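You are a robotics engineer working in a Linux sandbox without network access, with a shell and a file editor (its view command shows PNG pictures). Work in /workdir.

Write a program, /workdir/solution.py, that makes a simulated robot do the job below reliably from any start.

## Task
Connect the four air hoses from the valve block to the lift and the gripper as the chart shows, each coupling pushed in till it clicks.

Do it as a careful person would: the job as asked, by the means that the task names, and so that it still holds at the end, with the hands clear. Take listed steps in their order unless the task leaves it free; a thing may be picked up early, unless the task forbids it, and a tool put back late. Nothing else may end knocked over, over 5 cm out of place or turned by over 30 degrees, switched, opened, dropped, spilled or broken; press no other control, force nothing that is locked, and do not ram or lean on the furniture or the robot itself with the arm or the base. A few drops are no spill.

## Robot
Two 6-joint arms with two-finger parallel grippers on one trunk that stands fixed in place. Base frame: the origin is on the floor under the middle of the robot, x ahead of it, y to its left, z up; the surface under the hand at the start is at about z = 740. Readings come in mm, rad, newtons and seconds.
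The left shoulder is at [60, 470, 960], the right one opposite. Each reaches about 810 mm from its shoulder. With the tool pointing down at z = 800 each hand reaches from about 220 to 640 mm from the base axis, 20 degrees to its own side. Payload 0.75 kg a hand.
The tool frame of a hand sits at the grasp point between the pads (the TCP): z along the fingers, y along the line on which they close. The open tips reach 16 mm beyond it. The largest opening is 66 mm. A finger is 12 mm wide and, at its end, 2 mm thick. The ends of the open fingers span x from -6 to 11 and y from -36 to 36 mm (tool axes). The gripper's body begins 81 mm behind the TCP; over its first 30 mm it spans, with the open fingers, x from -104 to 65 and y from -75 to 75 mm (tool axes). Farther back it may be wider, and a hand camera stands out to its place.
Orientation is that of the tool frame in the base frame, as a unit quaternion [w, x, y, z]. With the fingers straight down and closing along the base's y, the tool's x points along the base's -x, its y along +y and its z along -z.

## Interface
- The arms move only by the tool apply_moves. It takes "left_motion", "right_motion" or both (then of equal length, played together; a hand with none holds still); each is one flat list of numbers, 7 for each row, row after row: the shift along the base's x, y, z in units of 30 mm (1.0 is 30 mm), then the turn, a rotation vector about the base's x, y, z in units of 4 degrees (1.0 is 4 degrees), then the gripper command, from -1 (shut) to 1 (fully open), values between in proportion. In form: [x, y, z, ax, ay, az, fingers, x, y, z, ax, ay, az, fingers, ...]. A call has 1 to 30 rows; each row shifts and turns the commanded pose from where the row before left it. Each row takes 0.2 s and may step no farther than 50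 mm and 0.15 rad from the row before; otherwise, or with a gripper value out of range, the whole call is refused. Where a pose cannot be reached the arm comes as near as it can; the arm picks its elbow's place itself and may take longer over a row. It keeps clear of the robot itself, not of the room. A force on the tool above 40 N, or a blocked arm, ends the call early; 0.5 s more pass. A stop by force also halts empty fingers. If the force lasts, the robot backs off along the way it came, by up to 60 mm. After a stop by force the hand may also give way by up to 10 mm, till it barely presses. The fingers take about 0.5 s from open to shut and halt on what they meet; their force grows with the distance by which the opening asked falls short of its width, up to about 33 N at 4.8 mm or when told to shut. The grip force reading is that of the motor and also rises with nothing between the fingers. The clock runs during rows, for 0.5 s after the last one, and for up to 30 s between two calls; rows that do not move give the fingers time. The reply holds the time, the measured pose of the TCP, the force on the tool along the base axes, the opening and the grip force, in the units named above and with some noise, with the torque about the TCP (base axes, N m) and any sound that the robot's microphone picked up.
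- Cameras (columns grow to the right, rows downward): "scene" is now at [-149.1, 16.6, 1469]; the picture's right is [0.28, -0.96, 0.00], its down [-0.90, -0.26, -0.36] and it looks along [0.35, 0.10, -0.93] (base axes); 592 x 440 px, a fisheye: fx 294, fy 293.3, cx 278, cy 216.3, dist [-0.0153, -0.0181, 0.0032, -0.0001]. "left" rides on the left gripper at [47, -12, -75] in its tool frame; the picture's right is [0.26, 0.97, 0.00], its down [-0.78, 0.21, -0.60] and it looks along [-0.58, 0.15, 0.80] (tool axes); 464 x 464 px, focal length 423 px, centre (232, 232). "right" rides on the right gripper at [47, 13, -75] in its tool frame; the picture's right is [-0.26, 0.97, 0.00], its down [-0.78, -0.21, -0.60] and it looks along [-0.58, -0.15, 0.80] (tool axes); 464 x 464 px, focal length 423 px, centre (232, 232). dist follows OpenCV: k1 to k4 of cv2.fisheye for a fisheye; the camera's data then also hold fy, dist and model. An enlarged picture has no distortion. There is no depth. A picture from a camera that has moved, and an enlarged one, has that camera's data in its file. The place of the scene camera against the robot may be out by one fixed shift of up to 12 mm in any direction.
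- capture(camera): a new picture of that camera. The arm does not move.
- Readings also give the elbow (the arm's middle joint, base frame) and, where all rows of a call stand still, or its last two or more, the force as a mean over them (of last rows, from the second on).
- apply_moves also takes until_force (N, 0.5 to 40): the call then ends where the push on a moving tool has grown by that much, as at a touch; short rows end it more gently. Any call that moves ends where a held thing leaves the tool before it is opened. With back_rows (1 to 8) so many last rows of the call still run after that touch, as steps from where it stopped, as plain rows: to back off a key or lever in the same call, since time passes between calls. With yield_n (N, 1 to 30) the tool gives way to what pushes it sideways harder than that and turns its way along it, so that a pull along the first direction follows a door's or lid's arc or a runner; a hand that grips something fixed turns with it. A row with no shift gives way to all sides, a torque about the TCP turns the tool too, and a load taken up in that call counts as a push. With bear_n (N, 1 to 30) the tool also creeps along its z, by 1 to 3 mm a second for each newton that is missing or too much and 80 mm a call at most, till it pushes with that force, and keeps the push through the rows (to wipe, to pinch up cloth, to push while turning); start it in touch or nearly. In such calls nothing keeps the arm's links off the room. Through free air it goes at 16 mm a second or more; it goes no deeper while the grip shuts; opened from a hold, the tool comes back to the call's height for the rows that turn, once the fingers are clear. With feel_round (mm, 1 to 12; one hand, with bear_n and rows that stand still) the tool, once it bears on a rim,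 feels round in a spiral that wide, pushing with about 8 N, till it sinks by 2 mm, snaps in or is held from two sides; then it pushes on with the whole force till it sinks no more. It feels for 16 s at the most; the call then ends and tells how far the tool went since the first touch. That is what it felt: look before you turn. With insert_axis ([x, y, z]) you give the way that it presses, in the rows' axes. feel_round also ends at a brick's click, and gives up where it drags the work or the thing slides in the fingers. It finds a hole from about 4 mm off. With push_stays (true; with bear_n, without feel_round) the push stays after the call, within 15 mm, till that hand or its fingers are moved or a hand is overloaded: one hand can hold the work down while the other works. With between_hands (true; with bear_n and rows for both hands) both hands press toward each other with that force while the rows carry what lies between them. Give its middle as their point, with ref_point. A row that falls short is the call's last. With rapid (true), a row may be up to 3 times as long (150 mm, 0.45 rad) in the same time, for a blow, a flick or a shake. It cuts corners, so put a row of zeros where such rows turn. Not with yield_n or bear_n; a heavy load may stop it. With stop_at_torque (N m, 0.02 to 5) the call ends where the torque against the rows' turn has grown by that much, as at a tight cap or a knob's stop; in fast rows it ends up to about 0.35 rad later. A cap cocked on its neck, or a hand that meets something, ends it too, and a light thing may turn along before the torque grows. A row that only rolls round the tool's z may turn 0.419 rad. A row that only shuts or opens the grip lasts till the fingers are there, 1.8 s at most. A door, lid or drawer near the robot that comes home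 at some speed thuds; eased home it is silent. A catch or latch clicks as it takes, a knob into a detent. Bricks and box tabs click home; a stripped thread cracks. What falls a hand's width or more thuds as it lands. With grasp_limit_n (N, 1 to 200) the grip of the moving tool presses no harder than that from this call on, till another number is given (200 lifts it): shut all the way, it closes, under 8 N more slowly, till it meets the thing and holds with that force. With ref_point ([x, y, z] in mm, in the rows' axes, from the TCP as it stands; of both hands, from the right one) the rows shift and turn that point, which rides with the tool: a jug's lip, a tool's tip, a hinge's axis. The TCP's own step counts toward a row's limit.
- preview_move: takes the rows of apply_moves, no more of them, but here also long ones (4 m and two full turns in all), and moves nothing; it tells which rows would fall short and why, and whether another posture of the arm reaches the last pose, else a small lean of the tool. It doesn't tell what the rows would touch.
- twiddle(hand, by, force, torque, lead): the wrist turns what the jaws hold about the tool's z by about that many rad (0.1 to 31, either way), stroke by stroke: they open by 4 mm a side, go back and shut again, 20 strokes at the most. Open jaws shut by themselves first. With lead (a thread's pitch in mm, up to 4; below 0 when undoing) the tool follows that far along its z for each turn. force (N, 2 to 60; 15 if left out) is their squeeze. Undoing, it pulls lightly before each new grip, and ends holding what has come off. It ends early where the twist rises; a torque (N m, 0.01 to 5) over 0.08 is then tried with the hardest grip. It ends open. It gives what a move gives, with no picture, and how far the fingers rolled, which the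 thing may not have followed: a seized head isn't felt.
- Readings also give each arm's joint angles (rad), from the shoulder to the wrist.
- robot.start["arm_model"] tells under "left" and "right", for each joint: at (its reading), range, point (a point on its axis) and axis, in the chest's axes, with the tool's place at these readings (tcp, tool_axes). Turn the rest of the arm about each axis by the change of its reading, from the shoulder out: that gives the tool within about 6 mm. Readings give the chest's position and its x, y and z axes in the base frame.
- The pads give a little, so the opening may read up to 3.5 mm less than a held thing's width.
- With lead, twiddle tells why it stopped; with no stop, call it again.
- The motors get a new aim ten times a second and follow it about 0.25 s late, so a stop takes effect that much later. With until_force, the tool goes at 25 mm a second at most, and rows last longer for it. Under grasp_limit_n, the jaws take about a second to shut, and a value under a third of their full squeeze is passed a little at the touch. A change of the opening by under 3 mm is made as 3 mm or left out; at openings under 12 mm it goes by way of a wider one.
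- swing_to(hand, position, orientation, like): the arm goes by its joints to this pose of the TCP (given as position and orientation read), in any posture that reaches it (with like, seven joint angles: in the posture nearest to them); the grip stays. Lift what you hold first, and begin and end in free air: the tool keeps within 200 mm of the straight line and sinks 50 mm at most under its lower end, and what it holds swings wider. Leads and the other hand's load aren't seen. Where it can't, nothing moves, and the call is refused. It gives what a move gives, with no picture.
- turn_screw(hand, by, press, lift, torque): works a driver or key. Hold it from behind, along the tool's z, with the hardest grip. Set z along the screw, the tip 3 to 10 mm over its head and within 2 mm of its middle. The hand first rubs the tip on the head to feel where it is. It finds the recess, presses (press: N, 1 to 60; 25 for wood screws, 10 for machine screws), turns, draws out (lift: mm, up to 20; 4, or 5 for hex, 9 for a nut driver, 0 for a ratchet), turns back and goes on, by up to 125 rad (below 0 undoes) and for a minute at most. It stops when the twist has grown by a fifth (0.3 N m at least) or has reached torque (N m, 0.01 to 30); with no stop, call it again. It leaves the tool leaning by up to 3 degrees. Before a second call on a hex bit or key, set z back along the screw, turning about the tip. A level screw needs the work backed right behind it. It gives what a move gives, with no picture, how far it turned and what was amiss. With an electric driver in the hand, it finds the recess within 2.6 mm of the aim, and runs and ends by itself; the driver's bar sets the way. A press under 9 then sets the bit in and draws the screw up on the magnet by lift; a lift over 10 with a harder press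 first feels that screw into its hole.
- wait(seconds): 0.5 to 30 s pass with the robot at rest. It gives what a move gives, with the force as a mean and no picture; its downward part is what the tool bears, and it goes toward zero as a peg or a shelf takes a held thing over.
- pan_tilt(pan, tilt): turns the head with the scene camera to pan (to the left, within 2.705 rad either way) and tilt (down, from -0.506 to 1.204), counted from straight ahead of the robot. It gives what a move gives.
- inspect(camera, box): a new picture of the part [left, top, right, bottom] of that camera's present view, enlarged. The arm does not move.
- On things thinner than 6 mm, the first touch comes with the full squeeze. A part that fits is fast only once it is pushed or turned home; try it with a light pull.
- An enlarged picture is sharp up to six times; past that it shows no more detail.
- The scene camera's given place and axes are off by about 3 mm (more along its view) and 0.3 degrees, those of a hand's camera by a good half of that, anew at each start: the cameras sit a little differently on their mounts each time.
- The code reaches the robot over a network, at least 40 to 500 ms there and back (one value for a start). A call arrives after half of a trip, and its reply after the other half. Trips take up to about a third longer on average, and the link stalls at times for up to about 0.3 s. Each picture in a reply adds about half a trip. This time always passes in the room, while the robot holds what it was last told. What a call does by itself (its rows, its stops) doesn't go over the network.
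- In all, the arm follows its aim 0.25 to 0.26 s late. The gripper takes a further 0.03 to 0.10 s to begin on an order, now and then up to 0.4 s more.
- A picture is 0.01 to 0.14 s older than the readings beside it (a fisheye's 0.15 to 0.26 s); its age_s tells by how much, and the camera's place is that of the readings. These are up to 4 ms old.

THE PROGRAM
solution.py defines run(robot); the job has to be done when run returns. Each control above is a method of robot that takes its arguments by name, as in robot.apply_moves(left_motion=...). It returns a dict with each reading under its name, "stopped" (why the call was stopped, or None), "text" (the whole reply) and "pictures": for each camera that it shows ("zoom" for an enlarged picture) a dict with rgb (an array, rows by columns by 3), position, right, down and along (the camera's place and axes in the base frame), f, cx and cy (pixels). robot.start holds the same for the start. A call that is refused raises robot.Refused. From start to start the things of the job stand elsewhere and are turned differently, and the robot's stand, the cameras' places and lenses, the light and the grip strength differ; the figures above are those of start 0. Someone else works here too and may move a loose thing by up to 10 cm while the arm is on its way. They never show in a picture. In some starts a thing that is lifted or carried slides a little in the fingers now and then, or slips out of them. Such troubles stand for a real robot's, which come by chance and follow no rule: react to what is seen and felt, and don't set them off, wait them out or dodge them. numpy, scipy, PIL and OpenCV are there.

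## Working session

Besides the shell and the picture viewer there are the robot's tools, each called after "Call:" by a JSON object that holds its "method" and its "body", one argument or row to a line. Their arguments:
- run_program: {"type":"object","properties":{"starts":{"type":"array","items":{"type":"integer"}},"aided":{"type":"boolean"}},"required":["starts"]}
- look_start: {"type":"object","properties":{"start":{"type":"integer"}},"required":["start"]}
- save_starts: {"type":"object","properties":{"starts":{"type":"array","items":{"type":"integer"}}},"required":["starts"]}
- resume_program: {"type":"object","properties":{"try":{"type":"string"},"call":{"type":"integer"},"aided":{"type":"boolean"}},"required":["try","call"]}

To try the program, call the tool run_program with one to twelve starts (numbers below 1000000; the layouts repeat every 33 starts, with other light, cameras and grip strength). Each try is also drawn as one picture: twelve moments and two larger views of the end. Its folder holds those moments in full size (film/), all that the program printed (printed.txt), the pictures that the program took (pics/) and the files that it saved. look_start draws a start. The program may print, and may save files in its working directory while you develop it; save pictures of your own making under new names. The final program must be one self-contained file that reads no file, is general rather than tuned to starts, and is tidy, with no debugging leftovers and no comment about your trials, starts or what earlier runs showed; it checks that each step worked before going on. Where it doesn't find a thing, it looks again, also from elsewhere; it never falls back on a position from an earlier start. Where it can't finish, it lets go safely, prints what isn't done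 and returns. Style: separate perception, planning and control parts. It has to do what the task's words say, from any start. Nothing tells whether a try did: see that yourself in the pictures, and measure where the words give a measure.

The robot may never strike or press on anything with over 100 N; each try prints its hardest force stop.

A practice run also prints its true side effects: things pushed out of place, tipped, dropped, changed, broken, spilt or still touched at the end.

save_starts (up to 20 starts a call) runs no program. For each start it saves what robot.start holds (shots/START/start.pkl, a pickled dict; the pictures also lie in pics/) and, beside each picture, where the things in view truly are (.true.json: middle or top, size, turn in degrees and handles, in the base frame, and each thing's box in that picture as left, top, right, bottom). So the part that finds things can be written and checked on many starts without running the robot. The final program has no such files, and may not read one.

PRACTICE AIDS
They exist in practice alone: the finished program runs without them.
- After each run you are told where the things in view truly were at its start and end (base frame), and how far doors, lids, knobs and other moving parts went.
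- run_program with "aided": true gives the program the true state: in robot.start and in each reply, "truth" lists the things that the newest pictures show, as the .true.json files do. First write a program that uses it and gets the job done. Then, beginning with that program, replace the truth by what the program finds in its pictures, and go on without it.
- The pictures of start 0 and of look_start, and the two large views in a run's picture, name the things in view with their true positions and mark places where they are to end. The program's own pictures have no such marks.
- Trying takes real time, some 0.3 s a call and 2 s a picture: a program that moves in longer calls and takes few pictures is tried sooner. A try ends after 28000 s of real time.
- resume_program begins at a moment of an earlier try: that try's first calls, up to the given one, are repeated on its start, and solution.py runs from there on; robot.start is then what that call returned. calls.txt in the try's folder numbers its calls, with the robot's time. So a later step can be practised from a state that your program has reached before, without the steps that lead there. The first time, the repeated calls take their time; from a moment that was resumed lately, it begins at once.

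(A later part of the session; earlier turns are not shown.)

```bash
cd /workdir; cat src/g_job.py
```

```text
# ======================================================================================
# The job
# ======================================================================================

CALIBRATION_VIEWS = [(10, -15), (-30, 5), (50, 5), (10, 25), (-35, 35), (70, 25), (-70, 10), (0, -40)]
BENCH_VIEWS = [(0, -25), (40, 0), (-40, 0), (0, 10), (80, -5), (-80, -5), (0, -48)]
AIR_VIEWS = [(-25, 45), (25, 45), (0, 25), (-50, 40), (50, 40)]
PATIENCE = 900.0                    # seconds for one hose in one round
FIRM_GAP = 10.0, 13.6               # what the fingers read on a hex body, from across its flats to across its corners
HOSE_GAP = 1.5, 7.5
IDEAL_HOLDS = [ideal_hold(tilt) for tilt in PLUG_TILTS]
# Where the nipple is aimed in one try after another, along and across the line of sight.
NUDGES = [(0, 0), (0, 0), (0, 0), (1.4, 0), (-1.4, 0), (0, 1.1), (0, -1.1), (0, 0), (2.8, 0), (-2.8, 0),
          (1.2, 1.2), (-1.2, -1.2), (1.2, -1.2), (-1.2, 1.2), (4.2, 0), (-4.2, 0)]


class Job:
    """Each hose is lifted by one end, caught at the other by the second hand, and plugged in at both."""

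    def __init__(self, robot):
        chest = np.round(robot.start["chest position"])
        kinematics = {hand: Kinematics(robot.start["arm_model"][hand], chest) for hand in HANDS}
        self.calibration = Calibration(kinematics)
        self.driver = Driver(robot, self.calibration)
        self.arms = self.driver.arms
        self.eyes = Eyes(self.driver, self.calibration, robot.start)
        self.planner = Planner(kinematics, self.eyes.mounts)
        self.chart, self.wiring, self.plugged = None, {}, set()
        self.colour, self.failed_grasps = None, []

    # ---- What is known

    def socket(self, port):
        return self.calibration.blocks[port[0]].sockets()[port[1]]

    def open_sockets(self):
        return {port: self.socket(port) for port in self.wiring[self.colour] if port not in self.plugged}

    def plugged_end(self):
        """Where the present hose leaves the coupling that is plugged in already, if one is."""
        height = HEX_HALF + TAIL_LENGTH
        return next((self.socket(port) + height * UP for port in self.wiring.get(self.colour, ()) if port in self.plugged), None)

    def holds(self):
        return {hand: arm.held for hand, arm in self.arms.items() if arm.held is not None}

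    def update_room(self):
        things = [box for block in self.calibration.blocks.values() for box in block.boxes()] + [self.chart.box()]
        bench, taken = self.calibration.bench, [self.socket(port) for port in self.plugged]
        self.planner.bench, self.planner.room = bench, Room.around(bench, things).with_couplings_in(taken)
        self.planner.airspace = self.planner.room.with_hoses_at(taken, bench)

    def room_for(self, hand):
        """The room with the other arm in it."""
        other = self.arms[OTHER[hand]]
        return self.planner.room.with_spheres(self.planner.spheres(other.hand, other.goal(), max(other.opening, 12)))

    # ---- Moving

    def go(self, goals, speed=40.0):
        starts = {hand: arm.goal() for hand, arm in self.arms.items()}
        openings = {hand: max(arm.opening, 12) for hand, arm in self.arms.items()}
        self.driver.follow(self.planner.route(starts, goals, openings, self.holds(), self.plugged_end()), speed)
        if any(self.arms[hand].is_empty() for hand in self.holds()):
            raise Setback("a coupling slipped out of the fingers")

    def posture_for(self, hand, position, axes):
        q = self.arms[hand].kinematics.solve(position, axes, 0.0)
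        if q is None:
            raise Setback("a pose is out of reach")
        return q

    def park(self, hands):
        goals = {hand: self.planner.parked(hand) for hand in hands}
        goals = {hand: q for hand, q in goals.items() if np.abs(q - self.arms[hand].goal()).max() > 0.2}
        if goals:
            self.go(goals)

    def let_go(self, hand, back=45):
        """Opens the fingers a little, draws them back and raises the hand."""
        arm = self.arms[hand]
        arm.held = None
        if arm.opening == 0:
            self.driver.grip(hand, RELEASE_OPENING)
        self.driver.follow({hand: self.planner.way_out(hand, arm.goal(), -back * arm.pose()[1][:, 2])}, 18)

    # ---- Getting to know the bench

    def survey(self):
        """Finds the three blocks and reads the chart, with the head turned another way if need be."""
        for pan, tilt in ((0, 0.9), (0, 0.8), (0.25, 0.85), (-0.25, 0.85)):
            self.eyes.turn_head(pan, tilt)
            self.calibration.blocks, self.calibration.sightings = self.locate_blocks(), []
            blocks = self.calibration.blocks
            views = {kind: self.eyes.close_up("scene", block.origin, 260) for kind, block in blocks.items()}
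            if sum(self.calibration.add(view, 0.03, 2) for view in views.values()) < len(BLOCK_SHAPES):
                continue
            for aside, width in ((0, 660), (0, 900), (200, 660), (-200, 660)):
                view = self.eyes.close_up("scene", blocks["valve"].to_world([240, aside, 80]), width)
                found = find_chart(view, self.calibration.bench)
                self.wiring = found and read_chart(view, *found, blocks, views) or {}
                if self.wiring:
                    self.chart = found[0]
                    return self.update_room()
        raise Setback("the blocks or the chart couldn't be made out")

    def locate_blocks(self):
        blocks = {}
        for x, y, width in ((420, 0, 700), (420, 150, 500), (420, -150, 500), (600, 0, 550), (420, 0, 900)):
            blocks = find_blocks(self.eyes.close_up("scene", np.array([x, y, BENCH_Z + BLOCK_HEIGHT]), width)) | blocks
            if len(blocks) == len(BLOCK_SHAPES):
                break
        return blocks

    def calibrate(self, hand):
        """Shows the blocks' labels to a hand's camera from several sides, which tells how its joints misread."""
        blocks, shoulder = self.calibration.blocks, self.arms[hand].kinematics.shoulder
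        near = min((blocks[kind].origin for kind in ("lift", "gripper")), key=lambda origin: norm(origin - shoulder))
        accepted = 0
        for share, distance in ((0.5, 300), (0.2, 340), (0.7, 340)):
            target = near + share * (blocks["valve"].origin - near)
            for q in self.planner.viewpoints(hand, target, distance, CALIBRATION_VIEWS, self.planner.room):
                self.go({hand: q})
                accepted += self.calibration.add(self.eyes.picture(hand), 0.2)
                if accepted == 5:
                    self.update_room()
                    return self.park([hand])
        raise Setback(f"the {hand} hand's camera doesn't see the blocks")

    # ---- Taking hold

    def look_at(self, hand, spot, distance, attitudes, most):
        """Takes a hand's camera round a spot, view by view."""
        self.arms[hand].opening = 66
        for q in itertools.islice(self.planner.viewpoints(hand, spot, distance, attitudes, self.room_for(hand)), most):
            self.go({hand: q})
            yield self.eyes.picture(hand)

    def look_for(self, hand, spot, distance, attitudes):
        """Views of a spot and the present hose's loose couplings there; what is only glimpsed gets a second look."""
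        def is_loose(c):
            return (min(c.tip[2], c.tail[2]) > self.calibration.bench - 5
                    and all(norm(c.middle - HEX_HALF * UP - self.socket(port)) > 12 for port in self.plugged))

        views, couplings = [], []
        for most in (4, 3):
            for view in self.look_at(hand, spot, distance, attitudes, most):
                views.append(view)
                couplings = list(filter(is_loose, find_couplings(views, self.colour, spot)))
                clear = [c for c in couplings if clearly_seen(views, self.colour, c)]
                if clear or colour_mask(views[0], self.colour).sum() < 50:
                    return views, clear
                if couplings and norm(couplings[0].middle - spot) > 30:
                    break
            else:
                break
            spot = couplings[0].middle
        return views, couplings

    def look_on_bench(self, spot):
        hand = "left" if spot[1] > 0 else "right"
        self.park([OTHER[hand]])
        return self.look_for(hand, spot, 240, BENCH_VIEWS)

    def penalty(self, views, course):
        """A cost for each like grasp that has failed, and for hoses between the fingers or in the hand's way."""
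        def cost(grasp):
            position, axes = grasp.pose()
            repeats = sum(norm(position - p) < 20 and norm(turn_vector(axes @ a.T)) < 25 * DEG for p, a in self.failed_grasps)
            lies = grasp.coupling.middle[2] < self.calibration.bench + 120
            return 5 * repeats + (clutter(views, grasp.swept()) if lies and views else 6 * grasp.brushes(course))
        return cost

    def grasp_on(self, coupling, views, prospects, room, hose_cost):
        """The best grasp on a coupling's body; or on the hose behind it, if that is cheaper at `hose_cost`."""
        course = trace_hose(views, self.colour, coupling, self.calibration.bench - 4)
        penalty = self.penalty(views, course)
        grasp = self.planner.grasp(coupling, prospects, room, penalty)
        if grasp and grasp.cost < hose_cost:
            return grasp
        hand_costs = {hand: hose_cost for hand, *_ in prospects}
        return cheapest([grasp, self.planner.hose_grasp(course, hand_costs, room, penalty, self.plugged_end())])

    def pick_up(self):
        """Takes a loose end of the present hose from where it lies."""
        self.park(HANDS)
        found = find_chart(self.eyes.close_up("scene", self.chart.point(0, 120), 720), self.calibration.bench)
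        self.chart = found[0] if found else self.chart
        self.update_room()
        overviews = [self.eyes.close_up("scene", np.array([400, y, self.calibration.bench]), 620) for y in (0, 360, -360)]
        prospects = self.planner.prospects(HANDS, self.open_sockets(), IDEAL_HOLDS)
        grasp, views = (None, []) if self.plugged_end() is None else self.follow_hose(overviews[0], prospects)
        if grasp is None:
            grasp, views = self.search_bench(overviews, prospects)
        self.park([OTHER[grasp.hand]])
        self.take(grasp, views)

    def search_bench(self, overviews, prospects):
        """Looks for the hose's couplings, spot by spot; returns a grasp and the views behind it."""
        options = []
        for rank, spot in enumerate(search_spots(overviews, self.colour, self.calibration.bench, self.chart)):
            views, couplings = self.look_on_bench(spot)
            for coupling in couplings:
                grasp = self.grasp_on(coupling, views, prospects, self.planner.room, 2.2 * HOPELESS)
                if grasp is not None:
                    options.append((grasp, views))
            seen_enough = rank + len(couplings) >= len(self.open_sockets())
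            if any(seen_enough or grasp.cost < min(prospects.values()) + 20 for grasp, _ in options):
                break
        if not options:
            raise Setback("no coupling lies within reach")
        return min(options, key=lambda option: option[0].cost)

    def follow_hose(self, overview, prospects):
        """Follows the hose from its plugged end to its loose one; returns a grasp there, or None, and the last views."""
        anchor, room, seen = self.plugged_end(), self.planner.room, [overview]
        spot = np.mean([anchor, *self.open_sockets().values()], axis=0)
        for _ in range(3):
            views, couplings = self.look_on_bench(spot)
            seen += views
            course = trace_hose(seen, self.colour, Coupling(anchor - TAIL_LENGTH * UP, -UP), self.calibration.bench)[::-1]
            end = next((point for point in course if np.isfinite(point).all()), spot)
            if couplings or norm(end - spot) < 50:
                break
            spot = end
        # Whichever hand takes the hose passes it on, best to a hand that can plug it in.
        hand_costs = {hand: 30 + min(prospects[OTHER[hand], PLUG_TILTS[0], 1], 20) for hand in HANDS}
        penalty = self.penalty(views, course)
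        grasps = [self.planner.grasp(coupling, prospects, room, penalty) for coupling in couplings]
        return cheapest([*grasps, self.planner.hose_grasp(course, hand_costs, room, penalty, anchor)]), views

    def take(self, grasp, views):
        """Closes in on a coupling or its hose, grips it and lifts it; a hand that held the same end lets go."""
        hand, arm, approach, coupling = grasp.hand, self.arms[grasp.hand], grasp.approach(), grasp.coupling

        def short_of_it(distance):
            position, axes = grasp._replace(coupling=coupling).pose()
            return self.posture_for(hand, position - distance * approach, axes)

        self.failed_grasps.append(grasp.pose())
        way_in = self.planner.way_out(hand, short_of_it(28), -17 * approach)[::-1]
        arm.opening = grasp.opening
        self.go({hand: way_in[0]})
        self.driver.follow({hand: way_in}, 20)
        if not coupling.lead:
            close = self.eyes.close_up(hand, coupling.middle, 70)
            coupling = fit_coupling([view for view in views if view.camera == hand] + [close], self.colour, coupling,
                                    near_to(coupling, 3.0, 0.1), (8, 5, 3, 1.5, 0.8))
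            if support(close, self.colour, coupling, 1.5) < 0.5:
                raise Setback("the coupling isn't where it was")
        self.driver.settle(hand, short_of_it(10 + grasp.depth), approach, FINGERTIP, 1.5)
        self.driver.creep(hand, short_of_it(0), 7)
        self.driver.ease_off(hand)
        expected = coupling.seen_from(*arm.pose())
        least, most = HOSE_GAP if coupling.lead else FIRM_GAP
        if not least < self.driver.grip(hand, 0) < most:
            raise Setback("the fingers didn't close on what they were after")
        self.failed_grasps.pop()
        arm.held, arm.firm = expected, not coupling.lead
        if len(self.holds()) > len(self.open_sockets()):
            self.let_go(OTHER[hand], back=100)
            self.park([OTHER[hand]])
        self.driver.follow({hand: self.planner.way_out(hand, arm.goal())}, 20)

    def take_other_end(self, holder):
        """Holds the hose up so that its other end hangs free, and takes that end with the other hand."""
        arm, taker, bench = self.arms[holder], OTHER[holder], self.calibration.bench
        shown = self.planner.dangling(holder, arm.held, np.array([330, 70 * SIDE[holder], bench + 215]))
        hanging = arm.held.moved(*arm.kinematics.pose(shown)).dangling_mate()
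        prospects = self.planner.prospects([taker], self.open_sockets(), [arm.held] if pluggable(arm.held) else IDEAL_HOLDS)
        if self.arms[taker].held is None:
            x, y, _ = arm.coupling().dangling_mate().middle
            self.go({holder: self.planner.dangling(holder, arm.held, np.array([max(x, 280), y, bench + 200]))}, 30)
            self.go({holder: shown}, 20)
        else:
            heading = heading_of(hanging.middle - self.arms[taker].kinematics.shoulder)
            place = hanging.middle + (25 + self.arms[taker].held.lead) * UP
            self.go({holder: shown, taker: self.posture_for(taker, place, tool_axes(heading, 35 * DEG))}, 25)
            self.let_go(taker)
        for roll in (0, 1.6, -1.6):
            if roll:
                # The hose is stiff enough to stay standing in an arch; tipped sideways it falls over.
                self.park([taker])
                for q in (self.planner.rolled(holder, shown, roll), shown):
                    self.driver.follow({holder: [q]}, 25)
            self.wait_for_rest(hanging.middle)
            views, couplings = self.look_for(taker, hanging.middle, 200, AIR_VIEWS)
            for coupling in couplings:
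                room = self.room_for(taker).with_hose_over(coupling.middle)
                if grasp := self.grasp_on(coupling, views, prospects, room, HOPELESS / 2):
                    return self.take(grasp, views)
        self.park([taker])
        self.lay_down(holder)
        raise Setback("the hose's free end didn't hang where it could be taken")

    def hand_over(self, holder):
        """Passes the hose's loose end to the other hand: by the coupling if that hand can plug it in, else by the hose."""
        arm, taker = self.arms[holder], OTHER[holder]
        prospects = self.planner.prospects([taker], self.open_sockets(), IDEAL_HOLDS)
        for q in itertools.islice(self.planner.offers(holder, arm.held, self.plugged_end()), 3):
            self.park([taker])
            self.go({holder: q}, 20)
            self.driver.call("wait", seconds=6)
            offered, room = arm.coupling().on_offer(), self.room_for(taker)
            if offered.lead:
                views = list(self.look_at(taker, offered.middle, 220, AIR_VIEWS, 3))
                course = trace_hose(views, self.colour, arm.coupling(), self.calibration.bench)
                grasp = self.planner.hose_grasp(course, {taker: 0}, room, self.penalty(views, course))
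            else:
                views, couplings = self.look_for(taker, offered.middle, 200, AIR_VIEWS)
                grasp = cheapest(self.grasp_on(c, views, prospects, room, HOPELESS / 2) for c in couplings)
            if grasp:
                return self.take(grasp, views)
        self.park([taker])
        self.lay_down(holder)
        raise Setback("the hose's loose end couldn't be passed from hand to hand")

    def wait_for_rest(self, place):
        """Waits until the coupling that hangs there has stopped swinging."""
        for _ in range(6):
            self.driver.call("wait", seconds=10)
            views = [self.eyes.close_up("scene", place, 160) for _ in range(3)]
            patches = [thick_patches(view, self.colour, view.scale(place))[:1] for view in views]
            if all(patches) and np.ptp(patches, axis=0).max() < 0.8 * views[0].scale(place):
                return

    def check_hold(self, hand):
        """Measures how the coupling sits in the fingers; returns that, or None if the hold is no good."""
        arm = self.arms[hand]
        if arm.held.lead:
            return None
        seen = fit_held(self.eyes.close_up(hand, arm.coupling().middle, 56), self.colour, arm.held, arm.pose())
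        arm.held = seen or arm.held
        arm.firm = arm.firm and seen is not None and arm.read("finger_gap") > FIRM_GAP[0]
        return arm.held if arm.firm else None

    def lay_down(self, hand):
        arm, anchor = self.arms[hand], self.plugged_end()
        q = self.planner.laying(hand, arm.held, arm.coupling().middle if anchor is None else anchor)
        if q is not None:
            way_in = self.planner.way_out(hand, q)[::-1]
            self.go({hand: way_in[0]})
            self.driver.follow({hand: way_in}, 15)
        self.let_go(hand)

    # ---- Plugging in

    def plug(self, hand, port, heading):
        arm, other, socket = self.arms[hand], OTHER[hand], self.socket(port)

        def nipple_at(point):
            return self.posture_for(hand, *upright_pose(arm.held, heading, point))

        goals = {hand: nipple_at(socket + HOVER_HEIGHT * UP)}
        if other in self.holds():
            goals[other] = self.planner.escort(other, self.arms[other].held, socket, [goals[hand], nipple_at(socket)])
        self.go(goals, 30)
        self.driver.follow({hand: [nipple_at(socket + height * UP) for height in (100, 70, 40, 15)]}, 18)
        sightings, sides = [(socket, 0.4)], itertools.cycle((-SIDE[hand], SIDE[hand]))
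        drift = 0.4 * direction(heading)        # how far from its aim the nipple tends to come down
        for nudge in NUDGES:
            for _ in range(2):
                sightings.append(self.sight_socket(hand, socket, heading, next(sides)))
                if max(clarity for _, clarity in sightings) > 0.7:
                    break
            places, clarities = zip(*sightings)
            mouth = np.average(places, axis=0, weights=np.power(clarities, 8))
            aim = mouth + turn_z(heading) @ [*nudge, 0]
            self.driver.settle(hand, nipple_at(aim - drift + 3 * UP), -UP, arm.held.tip, 0.8)
            self.driver.creep(hand, nipple_at(aim - drift - 3 * UP), 3)
            drift = np.clip(drift + 0.4 * level(arm.coupling().tip - aim), -2, 2)
            entered = self.feel_for_bore(hand, aim, heading)
            if entered and self.push_home(hand, mouth, heading):
                return self.leave_plugged(hand, port)
            self.withdraw(hand, mouth, heading)
            self.driver.follow({hand: [nipple_at(aim + 10 * UP)]}, 5)
            if entered:
                self.driver.follow({hand: self.planner.stir(hand, arm.held, arm.goal())}, 8)
        arm.firm = False
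        raise Setback("the coupling won't go into its socket")

    def sight_socket(self, hand, socket, heading, side):
        """Measures the held coupling and the socket from a little short of it and aside, where both are in view."""
        arm, place = self.arms[hand], socket + turn_z(heading) @ [-14, 10 * side, 7]
        self.driver.settle(hand, self.posture_for(hand, *upright_pose(arm.held, heading, place)), -UP, arm.held.tip, 2)
        if self.planner.insertion(hand, self.check_hold(hand), socket, self.planner.room, heading)[1] is None:
            raise Setback("the coupling has shifted in the fingers")
        return find_socket(self.eyes.close_up(hand, socket, 30), socket)

    def press(self, hand, over, heading, force, rock=np.zeros(3)):
        """Bears on the held coupling, upright or rocked a little; returns where its nipple gets to."""
        return self.driver.bear(hand, over, turn(rock) @ upright_pose(self.arms[hand].held, heading, over)[1], force)

    def feel_for_bore(self, hand, aim, heading):
        """Presses lightly; tells whether the nipple sinks in, as it doesn't where it rests on the rim."""
        rim = self.press(hand, aim, heading, 4)[2]
        return any(self.press(hand, aim, heading, force)[2] < max(rim - 1.4, aim[2] - 4) for force in (8, 11, 4))

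    def push_home(self, hand, mouth, heading):
        """Pushes ever harder until the latch clicks, eases off and looks; tells whether the coupling is seated."""
        arm, clicks = self.arms[hand], self.driver.clicks
        rocks = [np.zeros(3)] + [2 * DEG * direction(quarter * np.pi / 2) for quarter in range(4)]
        for pushes in (itertools.product((11, 14, 17, 20), rocks[:1]), itertools.product((18, 23), rocks)):
            centre = arm.coupling().tip
            for force, rock in pushes:
                tip = self.press(hand, centre, heading, force, rock)
                if self.driver.clicks > clicks:
                    # The click comes as the catch is passed, a little before the coupling is seated.
                    self.press(hand, self.press(hand, tip, heading, 15), heading, 1)
                    proud = protrusion(self.eyes.close_up(hand, mouth + HEX_HALF * UP, 56), self.colour, mouth)
                    return proud is None or proud < 1
                if force > 11 and mouth[2] - tip[2] < 4.5:
                    return False
            self.press(hand, centre, heading, 4)
            if not pluggable(self.check_hold(hand)):
                break
        return False

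    def withdraw(self, hand, mouth, heading):
        """Eases a coupling that hasn't latched out of the socket."""
        for force in (0, -3, -6, -9, -3, -12, -6, -15):
            if self.press(hand, self.arms[hand].coupling().tip, heading, force)[2] > mouth[2] - 4.5:
                return
        self.let_go(hand, back=120)
        raise Setback("the coupling is stuck part of the way in")

    def leave_plugged(self, hand, port):
        """Draws the hand well back before it rises, so that it doesn't catch the hose."""
        self.plugged.add(port)
        self.update_room()
        self.let_go(hand, back=120)
        self.park([hand])

    def inspect_plugs(self):
        """Looks over all plugged couplings and strikes off any that no longer sits in its socket."""
        self.park(HANDS)
        views = {kind: self.eyes.close_up("scene", self.calibration.blocks[kind].to_world([25, 0, 30]), 230)
                 for kind in {kind for kind, _ in self.plugged}}
        for colour, ports in self.wiring.items():
            for port in self.plugged.intersection(ports):
                proud = protrusion(views[port[0]], colour, self.socket(port))
                if proud is None or proud > 2.5:
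                    print(f"{colour} hose: a coupling has come loose")
                    self.plugged.remove(port)
        self.update_room()

    # ---- The order of things

    def advance(self):
        """Takes the next step for the present hose, by what the hands hold and what is plugged in."""
        sockets, holders = self.open_sockets(), list(self.holds())
        if not holders:
            return self.pick_up()
        if len(holders) < len(sockets):
            return self.take_other_end(holders[0])
        plan = self.planner.pairing({hand: [self.check_hold(hand)] for hand in holders}, sockets)
        possible = [step for step in plan if step[0] < HOPELESS]
        if len(possible) < len(holders) == 2:
            # A hand takes its end anew: by the coupling if it can plug it in, else by the hose, for passing it on.
            for cost, hand, *_ in self.planner.pairing({hand: IDEAL_HOLDS for hand in holders}, sockets):
                if all(step[1] != hand for step in possible) and (cost < HOPELESS or not self.arms[hand].held.lead):
                    return self.take_other_end(OTHER[hand])
        if possible:
            return self.plug(*possible[-1][1:])
        if len(holders) == 2:
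            raise Setback("neither hand reaches the sockets")
        return self.hand_over(holders[0])

    def recover(self):
        """Brings both hands back into free air; one whose coupling is lost or caught fast is opened and parked."""
        for hand, arm in self.arms.items():
            with contextlib.suppress(Setback):
                self.driver.take_over(hand)
            if arm.held is not None and not arm.is_empty():
                try:
                    self.driver.follow({hand: self.planner.way_out(hand, arm.goal())}, 15)
                except Setback:
                    arm.held = None
                    raise
            elif arm.opening < 66:
                self.let_go(hand)
        self.park(set(HANDS) - set(self.holds()))

    def connect(self, colour):
        self.colour, self.failed_grasps, troubled = colour, [], False
        deadline = self.driver.time + PATIENCE
        for _ in range(24):
            try:
                if troubled:
                    self.recover()
                    troubled = False
                if not self.open_sockets():
                    return
                if self.driver.time > deadline:
                    break
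                self.advance()
            except Setback as setback:
                print(f"{colour} hose: {setback}")
                troubled = True
        self.put_away()

    def put_away(self):
        """Lays down whatever is held and takes the hands clear."""
        with contextlib.suppress(Setback):
            self.recover()
        for hand in self.holds():
            with contextlib.suppress(Setback):
                if len(self.holds()) == 1:
                    self.lay_down(hand)
            with contextlib.suppress(Setback):
                self.let_go(hand)
                self.park([hand])

    def work(self):
        for hand in HANDS:
            self.driver.take_over(hand)
        self.park(HANDS)
        self.survey()
        for hand in HANDS:
            self.calibrate(hand)

        def urgency(colour):
            """Each outer valve port before its neighbour, whose hose droops over it; the farther side first."""
            across = BLOCK_SHAPES["valve"]["ports"][self.wiring[colour][0][1]]
            return across * self.calibration.blocks["valve"].origin[1] < 0, -abs(across)

        for _ in range(3):
            for colour in sorted(self.wiring, key=urgency):
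                self.connect(colour)
            self.inspect_plugs()
            if len(self.plugged) == 2 * len(self.wiring):
                return

    def report(self):
        missing = [f"{colour} hose to {kind} port {index + 1}" for colour, ports in self.wiring.items()
                   for kind, index in ports if (kind, index) not in self.plugged]
        if not self.wiring:
            print("Not done: no hose is connected.")
        else:
            print(f"Not done: {', '.join(missing)}." if missing else "All four hoses are connected.")


def run(robot):
    job = Job(robot)
    try:
        job.work()
    except Setback as setback:
        print(f"Stopped: {setback}")
        job.put_away()
    job.report()
```

```bash
cd /workdir; cat src/e_plan.py
```

```text
# ======================================================================================
# Planning: obstacles
# ======================================================================================

ROBOT_STAND = Box(np.array([-120.0, 0.0, 533.0]), np.eye(3), [300, 700, 300])
FINGERTIP = np.array([4.5, 0.0, 16.0])
ARCH_HEIGHT = 160.0                 # of plugged hoses over the bench
TRAVEL_HEIGHT = 210.0               # of the TCP over the bench
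HOVER_HEIGHT = 125.0                # of a nipple over its socket
SLACK = 50.0                        # left in a hose whose two ends are carried apart
RELEASE_OPENING = 26.0
MOST_FOLD = 2.55                    # of the elbow; beyond it the hand may meet its own arm
PLUG_TILTS = np.array([35, 28, 21]) * DEG
OTHER_TILTS = np.array([45, 10, -10, -30, 65, 85, -55]) * DEG
HOSE_TILTS = np.array([0, 25, -25]) * DEG
HOPELESS = 100.0                    # the cost of what can't be done


class Setback(Exception):
    """A step didn't work; the job goes on from whatever state that left."""


def shortfall(value, wanted):
    return max(0.0, 1 - value / wanted)


@functools.lru_cache(None)
def hand_spheres(hand, opening):
    """Spheres (x, y, z, radius) that enclose a hand, in the tool's frame."""
    finger = [((1, 8), 2, 13, 3), ((-2, 8), 4.5, 5, 4.5), ((-4, 9), 7.5, -5, 7), ((-8, 10), 11, -18, 9),
              ((-12, 14), 15, -33, 11), ((-17, 1, 19), 18, -50, 12)]
    side = SIDE[hand]
    return np.array([(x, s * (opening / 2 + y), z, r) for xs, y, z, r in finger for x in xs for s in (1, -1)]
                    + [(x, y, -85, 19) for x in (-13, 13) for y in range(-60, 61, 30)]
                    + [(52, -12 * side, -80, 15), (-92, 10 * side, -113, 22), (-62, 8 * side, -118, 22),
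                       (0, 0, -125, 34), (0, 0, -160, 36), (0, 0, -200, 40)], float)


def spheres_apart(a, b):
    return (norm(a[..., :, None, :3] - b[..., None, :, :3]) - a[..., :, None, 3] - b[..., None, :, 3]).min(axis=(-1, -2))


class Room:
    """Boxes and spheres that the arms keep off."""

    def __init__(self, boxes, spheres=np.zeros((0, 4))):
        self.boxes, self.spheres = boxes, spheres
        self.middles, self.axes, self.halves = (np.array(part, float) for part in zip(*boxes))

    @classmethod
    def around(cls, bench, things=()):
        return cls([Box(np.array([0, 0, bench - 502]), np.eye(3), [2000, 2000, 500]), ROBOT_STAND, *things])

    def with_boxes(self, boxes):
        return Room([*self.boxes, *boxes], self.spheres)

    def with_spheres(self, spheres):
        return Room(self.boxes, np.vstack([self.spheres, spheres]))

    def with_couplings_in(self, sockets):
        return self.with_boxes(Box(socket + 28 * UP, np.eye(3), [8, 8, 28]) for socket in sockets)

    def with_hoses_at(self, sockets, bench):
        return self.with_boxes(Box(np.r_[socket[:2], bench], np.eye(3), [90, 110, ARCH_HEIGHT]) for socket in sockets)

    def with_hose_over(self, place):
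        return self.with_boxes([Box(place + 200 * UP, np.eye(3), [3, 3, 135])])

    def with_bench_under(self, coupling):
        """For a coupling that is seen a little too low: it can't lie in the bench."""
        bench, *others = self.boxes
        underside = coupling.middle[2] - (HOSE_RADIUS if coupling.lead else HEX_RADIUS) - 1
        return Room([bench._replace(middle=min(bench.middle[2], underside - bench.half[2]) * UP), *others], self.spheres)

    def distance(self, points):
        beyond = np.abs(np.einsum("...bi,bij->...bj", points[..., None, :] - self.middles, self.axes)) - self.halves
        to_boxes = norm(np.maximum(beyond, 0)) + np.minimum(beyond.max(axis=-1), 0)
        to_spheres = norm(points[..., None, :] - self.spheres[:, :3]) - self.spheres[:, 3]
        return np.concatenate([to_boxes, to_spheres], axis=-1).min(axis=-1)

    def gaps(self, spheres):
        return self.distance(spheres[..., :3]) - spheres[..., 3]

    def ease(self, spheres):
        """The smallest gap in radii, so that fingertips may come closer than the wrist."""
        return np.min(self.gaps(spheres) / spheres[..., 3])


# ======================================================================================
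# Planning: grasps, insertions and routes
# ======================================================================================

class Grasp(namedtuple("Grasp", "hand coupling inward tilt flip opening depth cost", defaults=(1, 32, 6, 0))):
    """The fingers cross a coupling in direction `inward`, to `depth` beyond its axis, leaning toward the nipple by `tilt`."""

    def pose(self):
        axis, sine, cosine = self.coupling.axis, math.sin(self.tilt), math.cos(self.tilt)
        inward = unit(self.inward - axis * (axis @ self.inward))
        z, x = cosine * inward + sine * axis, self.flip * (cosine * axis - sine * inward)
        axes = np.array([x, np.cross(z, x), z]).T
        return self.coupling.along(1 + 4 * sine) + (self.depth - 5.5 * abs(sine)) * inward - axes @ FINGERTIP, axes

    def approach(self):
        return unit(self.inward + self.pose()[1][:, 2])

    def swept(self):
        """Points beside the coupling over which the fingers pass as they shut."""
        _, closing, ahead = self.pose()[1].T
        middles = [*self.coupling.along([-6, 1, 8]), *(self.coupling.middle - back * ahead for back in (12, 24))]
        return np.array([middle + side * y * closing
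                         for middle in middles for y in np.arange(9, self.opening / 2 + 4, 2) for side in (1, -1)])

    def brushes(self, course):
        """Whether the hand touches a farther part of the traced hose."""
        (position, axes), spheres = self.pose(), hand_spheres(self.hand, self.opening)
        points = (course[norm(course - self.coupling.middle) > 45] - position) @ axes
        return np.any(norm(points[:, None] - spheres[:, :3]) < spheres[:, 3] + 5)


def cheapest(grasps):
    return min(filter(None, grasps), key=lambda grasp: grasp.cost, default=None)


def ideal_hold(tilt):
    """A coupling in the tool's frame after a grasp that went as planned."""
    coupling = Coupling(np.zeros(3), direction(0))
    return coupling.seen_from(*Grasp(None, coupling, -UP, tilt).pose())


def pluggable(held):
    """Whether a coupling held like this can be pushed home without the fingers meeting the socket."""
    return (held is not None and not held.lead and 12 * DEG < np.arctan2(held.axis[2], held.axis[0]) < 50 * DEG
            and -8 < (FINGERTIP - held.middle) @ held.axis < 9.5)


def upright_pose(held, heading, tip):
    """The tool's pose that stands the held coupling upright with its nipple at `tip`."""
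    axes = tool_axes(heading, 55 * DEG)
    axes = turn_between(axes @ held.axis, -UP) @ axes
    return tip - axes @ held.tip, axes


class Planner:
    """Chooses postures and paths; it moves nothing."""

    BULGES = [np.array([swing, -back, fold, 0, 0, 0]) for swing, back, fold in
              [(0, 0, 0), (0, 0.15, 0), (0, 0.3, 0.3), (0, 0.3, 0), (0, -0.2, -0.4), (0.25, 0.1, 0), (-0.25, 0.1, 0),
               (0, 0.5, 0), (0, 0.6, 0.5), (0, 0.3, -0.3)]]

    def __init__(self, kinematics, mounts):
        self.kinematics, self.mounts = kinematics, mounts
        self.bench, self.room = BENCH_Z, Room.around(BENCH_Z + 100)
        self.airspace = self.room       # the room with the arches of the plugged hoses in it

    def spheres(self, hand, q, opening=12, held=None):
        elbow, wrist, tcp, axes, _ = self.kinematics[hand].chain(q)
        local = hand_spheres(hand, round(opening))
        if held is not None:
            local = np.vstack([local, [*held.along(20), 9]])
        forearm = np.c_[np.linspace(wrist, elbow, 7)[1:], np.full(6, 35)]
        return np.vstack([np.c_[tcp + local[:, :3] @ axes.T, local[:, 3]], forearm])

    def line(self, hand, q, shift):
        """Postures from q on along a straight line, as far as the arm can follow it."""
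        path, count = [q], int(norm(shift) / 10) + 1
        while len(path) <= count and (q := self.kinematics[hand].shifted(q, shift / count)) is not None:
            path.append(q)
        return path

    def way_out(self, hand, q, shift=np.zeros(3)):
        """Postures that first move the tool by `shift` and then straight up to the height for travel."""
        path = self.line(hand, q, shift)
        rise = self.bench + TRAVEL_HEIGHT - self.kinematics[hand].pose(path[-1])[0][2]
        return path + self.line(hand, path[-1], max(rise, 0) * UP)[1:]

    def parked(self, hand):
        side = SIDE[hand]
        return self.kinematics[hand].solve(np.array([300, 520 * side, 1020]), tool_axes(-70 * DEG * side, 10 * DEG))

    def viewpoints(self, hand, target, distance, attitudes, room):
        """Postures that show the target to a hand's camera, each from a new direction.

        An attitude is the tool's heading, from the arm's own direction outward, and its lean, in degrees."""
        kinematics, (place, mount) = self.kinematics[hand], self.mounts[hand]
        sights = []
        for swing, lean in attitudes:
            axes = tool_axes(heading_of(target - kinematics.shoulder) + SIDE[hand] * swing * DEG, lean * DEG)
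            sight = axes @ mount @ unit([0, -0.08, 1])
            local = hand_spheres(hand, 66)
            for far in distance + np.arange(0, 200, 10):
                middles = target - far * sight + (local[:, :3] - place) @ axes.T
                if middles[:, 2].min() > self.bench + 135 and np.min(self.airspace.distance(middles) - local[:, 3]) > 30:
                    break
            q = kinematics.solve(target - far * sight - axes @ place, axes)
            if q is None or q[2] > MOST_FOLD or any(sight @ earlier > np.cos(22 * DEG) for earlier in sights):
                continue
            in_view = room.distance(target - np.arange(60, far, 10)[:, None] * sight).min() > 4
            if in_view and room.gaps(self.spheres(hand, q, 66)).min() > 30:
                sights.append(sight)
                yield q

    def insertion(self, hand, held, socket, room, only=None):
        """(cost, heading) of the best way to push the held coupling into the socket; or of one heading `only`."""
        kinematics, stand, best = self.kinematics[hand], Room([ROBOT_STAND]), (HOPELESS, None)
        if not pluggable(held):
            return best
        straight = heading_of(socket - kinematics.shoulder)
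        for heading in straight + np.arange(-70, 71, 5) * DEG if only is None else [only]:
            position, axes = upright_pose(held, heading, socket - NIPPLE_LENGTH * UP)
            postures = [kinematics.solve(position + shift, axes, 0.05)
                        for shift in (0, -50 * axes[:, 2], 60 * UP, (HOVER_HEIGHT + NIPPLE_LENGTH) * UP)]
            if any(q is None for q in postures) or np.ptp([q[3] for q in postures]) > 1.5:
                continue
            spheres = np.array([self.spheres(hand, q, RELEASE_OPENING) for q in postures])
            # The command for a push lies well below the hand; it has to be off the robot's stand and within reach.
            ease = min(room.ease(spheres), stand.ease(spheres[0] - [0, 0, 35, 0]))
            leeway = min(kinematics.leeway(q) for q in postures)
            if ease > 0.2 and (only is not None or kinematics.high[1] - postures[0][1] > 0.11):
                cost = abs(heading - straight) + 6 * shortfall(ease, 1.2) ** 2 + 6 * shortfall(leeway, 0.35) ** 2
                best = min(best, (cost, heading))
        return best

    def stir(self, hand, held, q):
        """A small level round from posture q and back, which lets a hose slip out from under the held coupling."""
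        postures = [self.kinematics[hand].shifted(q, 15 * direction(angle)) for angle in np.arange(0, 360, 60) * DEG]
        return [p for p in postures if p is not None and self.room.ease(self.spheres(hand, p, held=held)) > 0.2] + [q]

    def pairing(self, holds, sockets):
        """The best share-out of the sockets, as (cost, hand, port, heading) for each, the easiest first.

        `holds` gives, for each hand, the ways in which it does or could hold a coupling."""
        def step(hand, port):
            room = self.room.with_couplings_in(socket for other, socket in sockets.items() if other != port)
            cost, heading = min((self.insertion(hand, held, sockets[port], room) for held in holds[hand]),
                                key=lambda option: option[0])
            return cost, hand, port, heading

        plans = [sorted(map(step, hands, sockets)) for hands in itertools.permutations(holds, len(sockets))]
        return min(plans, key=lambda plan: sum(cost for cost, *_ in plan))

    def prospects(self, hands, sockets, other_holds):
        """What plugging would cost after a grasp, for each hand, tilt and flip."""
        costs = {key: 2 * HOPELESS for key in itertools.product(hands, [*PLUG_TILTS, *OTHER_TILTS], (1, -1))}
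        for hand, (rank, tilt) in itertools.product(hands, enumerate(PLUG_TILTS)):
            holds = {hand: [ideal_hold(tilt)]} | ({OTHER[hand]: other_holds} if len(sockets) > 1 else {})
            steps = self.pairing(holds, sockets)
            costs[hand, tilt, 1] = 0.7 * rank + sum(cost if whose == hand else min(cost, 15) for cost, whose, *_ in steps)
        return costs

    def grasp(self, coupling, prospects, room, penalty):
        """The cheapest grasp on a coupling or a piece of hose, or None."""
        best, room = None, room.with_bench_under(coupling)
        downward = np.cross(coupling.axis, Coupling(coupling.middle, coupling.axis).corner)
        for (hand, tilt, flip), prospect in sorted(prospects.items(), key=lambda item: item[1]):
            if best and best.cost <= prospect:
                break
            for roll, opening in itertools.product(np.arange(0, 360, 15) * DEG, (32, 22)):
                for depth, extra in ((10, 0), (6, 3), (3, 8)) if coupling.lead else ((6, 0),):
                    grasp = Grasp(hand, coupling, turn(roll * coupling.axis) @ downward, tilt, flip, opening, depth)
                    cost = prospect + extra + (opening < 30) * 2 + self.awkwardness(grasp, room)
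                    if cost < (best.cost if best else np.inf):
                        grasp = grasp._replace(cost=cost + penalty(grasp))
                        best = cheapest([best, grasp])
        return best

    def awkwardness(self, grasp, room):
        """A cost for how tight a grasp is, in the room and in the arm's reach."""
        kinematics, (position, axes) = self.kinematics[grasp.hand], grasp.pose()
        q = kinematics.solve(position, axes, 0.1)
        before = None if q is None else kinematics.shifted(q, -45 * grasp.approach(), 0.05)
        if before is None:
            return np.inf
        ease = room.ease(np.array([self.spheres(grasp.hand, posture, grasp.opening) for posture in (q, before)]))
        if ease < 0.3:
            return np.inf
        leeway = min(kinematics.leeway(q), kinematics.leeway(before))
        return 6 * shortfall(ease, 1.0) ** 2 + 5 * shortfall(leeway, 0.35) ** 2 + norm(position - kinematics.shoulder) / 200 + q[4] / 2

    def hose_grasp(self, course, hand_costs, room, penalty, anchor=None):
        """The cheapest grasp on a traced hose, near its free end, or None."""
        grasps = []
        for piece in hose_pieces(course):
            lifted = np.r_[piece.middle[:2], self.bench + TRAVEL_HEIGHT - 10]
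            if anchor is None or norm(lifted - anchor) < piece.rest:
                prospects = {(hand, tilt, flip): cost + (piece.lead / 35) ** 2 + 2 * abs(tilt) - 2 * flip
                             for hand, cost in hand_costs.items() for tilt in HOSE_TILTS for flip in (1, -1)}
                grasps.append(self.grasp(piece, prospects, room, penalty))
        return cheapest(grasps)

    def offers(self, hand, held, anchor):
        """Postures in which a hand holds out its end of a hose, plugged in at `anchor`, to the other hand."""
        kinematics, other = self.kinematics[hand], self.kinematics[OTHER[hand]]
        options = []
        for x, y, z in itertools.product(range(290, 451, 40), range(-240, 241, 40), (215, 185, 155, 130)):
            place = np.array([x, y, self.bench + z])
            if not 480 < norm(place - other.shoulder) < 700 or norm(place - anchor) > held.rest or self.room.distance(place) < 45:
                continue
            for swing, lean, roll in itertools.product((0, -30), (55, 30, 5), (0, 90, -90, 150, -150)):
                axes = tool_axes(heading_of(place - kinematics.shoulder) + SIDE[hand] * swing * DEG, lean * DEG) @ turn_z(roll * DEG)
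                position = place - held.moved(np.zeros(3), axes).on_offer().middle
                there = held.moved(position, axes)
                slack = held.rest - norm(there.tail - anchor)
                q = kinematics.solve(position, axes) if slack > SLACK - 15 and there.axis[2] < 0.2 else None
                if q is None or self.room.gaps(self.spheres(hand, q, RELEASE_OPENING, held)).min() < 25:
                    continue
                # A slack hose, and one that runs toward the other hand, gets in that hand's way.
                toward = unit(level(anchor - place)) @ unit(level(other.shoulder - place))
                options.append((abs(slack - SLACK - 10) / 40 + 4 * max(toward, 0) + 3 * there.axis[2] + abs(roll) / 150
                                + norm(place - [330, 0, self.bench + 260]) / 60, place, q))
        tried = []
        for _, place, q in sorted(options, key=lambda option: option[0]):
            if all(norm(place - earlier) > 70 for earlier in tried):
                tried.append(place)
                yield q

    def dangling(self, hand, held, place):
        """The posture that lets the hose's free end hang at this place, or as near to it as the arm reaches."""
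        kinematics = self.kinematics[hand]
        outward = level(place - kinematics.shoulder)
        for share, lean in itertools.product((1, 0.9, 0.8, 0.7, 0.6, 0.5), (40, 48, 60, 75, 90)):
            axes = tool_axes(heading_of(outward), lean * DEG)
            hanging = held.moved(np.zeros(3), axes).dangling_mate().middle
            q = kinematics.solve(place - (1 - share) * outward - hanging, axes)
            if q is not None:
                return q
        raise Setback("no way to hold the hose up")

    def rolled(self, hand, q, angle):
        """Posture q with the hand rolled about its fingers, as far as the wrist allows."""
        kinematics = self.kinematics[hand]
        return np.r_[q[:5], np.clip(q[5] + angle, kinematics.low[5] + 0.1, kinematics.high[5] - 0.1)]

    def escort(self, hand, held, socket, busy):
        """The posture in which a hand keeps its end near a socket while the other arm takes the postures `busy`."""
        kinematics, options = self.kinematics[hand], []
        others = np.vstack([self.spheres(OTHER[hand], q) for q in busy])
        for swing, radius, lean in itertools.product((0, 25, -25, 50, -50), (220, 180, 140), (30, 10, 50)):
            place = socket + radius * direction(heading_of(kinematics.shoulder - socket) + swing * DEG) + 185 * UP
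            axes = tool_axes(heading_of(socket - place), lean * DEG)
            q = kinematics.solve(place - axes @ held.tail, axes)
            if q is not None:
                spheres = self.spheres(hand, q, held=held)
                room = min(spheres_apart(spheres, others), self.room.gaps(spheres).min(), 60)
                options.append((room - abs(swing) / 10 - abs(lean - 30) / 10 - abs(radius - 180) / 20, q))
        if not options or max(score for score, _ in options) < 10:
            raise Setback("no room for the second hand")
        return max(options, key=lambda option: option[0])[1]

    def laying(self, hand, held, anchor):
        """The posture that lays the held coupling on a free part of the bench within the hose's reach of `anchor`; or None."""
        steps = np.arange(-240, 241, 30)
        spots = np.array([[anchor[0] + x, anchor[1] + y, self.bench + 10] for x in steps for y in steps
                          if 100 < math.hypot(x, y) < held.rest - 2 * SLACK and anchor[0] + x > 320])
        inward = unit(UP - held.axis * held.axis[2])
        in_tool = np.array([held.axis, inward, np.cross(held.axis, inward)])
        for spot in sorted(spots, key=lambda s: s[0] / 20 - min(self.room.distance(s + [0, 0, 60]), 65)
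                           - min(Room(self.room.boxes[2:]).distance(s), 70)):
            for swing in (0, 40, -40, 80, -80, 120, -120):
                lying = Coupling(spot, direction(heading_of(spot - anchor) + swing * DEG))
                axes = np.array([lying.axis, -UP, np.cross(lying.axis, -UP)]).T @ in_tool
                q = self.kinematics[hand].solve(spot - axes @ held.middle, axes)
                if q is not None and self.room.ease(self.spheres(hand, q, 32)) > 0.8:
                    return q
        return None

    def route(self, starts, goals, openings, holds, anchor=None):
        """Paths for the arms in `goals` that keep off the room and each other and don't stretch the hose.

        `anchor` is the hose's plugged end, if it has one."""
        t = np.linspace(0, 1, 25)[:, None]
        tether = HOSE_LENGTH - SLACK - sum(HOSE_LENGTH - held.rest for held in holds.values())

        @functools.lru_cache(None)
        def option(hand, index):
            kinematics = self.kinematics[hand]
            path = starts[hand] + t * (goals.get(hand, starts[hand]) - starts[hand])
            path = np.clip(path + (4 * t * (1 - t)) ** 0.7 * self.BULGES[index], kinematics.low, kinematics.high)
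            path[1:-1, 2] = np.clip(path[1:-1, 2], kinematics.crank + 0.22, max(MOST_FOLD, *path[[0, -1], 2]))
            spheres = np.array([self.spheres(hand, q, openings[hand], holds.get(hand)) for q in path])
            tails = [holds[hand].moved(*kinematics.pose(q)).tail for q in path] if hand in holds else None
            hoses = min(lack(self.airspace.gaps(spheres).min(axis=1), 20) / 4, 15)
            return path, spheres, max(lack(self.room.gaps(spheres).min(axis=1), 30), hoses), tails

        def lack(margins, wanted):
            return max(min(wanted, margins[0] - 2, margins[-1] - 2) - margins.min(), 0)

        def trouble(choice):
            (_, left, left_lack, left_tails), (_, right, right_lack, right_tails) = map(option, HANDS, choice)
            ends = [np.array(end) for end in (left_tails, right_tails, anchor) if end is not None]
            stretch = lack(tether - norm(ends[0] - ends[1]), 0) if len(ends) > 1 else 0
            return max(left_lack, right_lack, lack(spheres_apart(left, right), 35), stretch)

        choices = sorted(itertools.product(*(range(len(self.BULGES) if hand in goals else 1) for hand in HANDS)), key=sum)
        best = next((choice for choice in choices if trouble(choice) == 0), None) or min(choices, key=trouble)
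        if trouble(best) > 18:
            raise Setback("no clear way for the arms")
        return {hand: option(hand, index)[0] for hand, index in zip(HANDS, best) if hand in goals}
```

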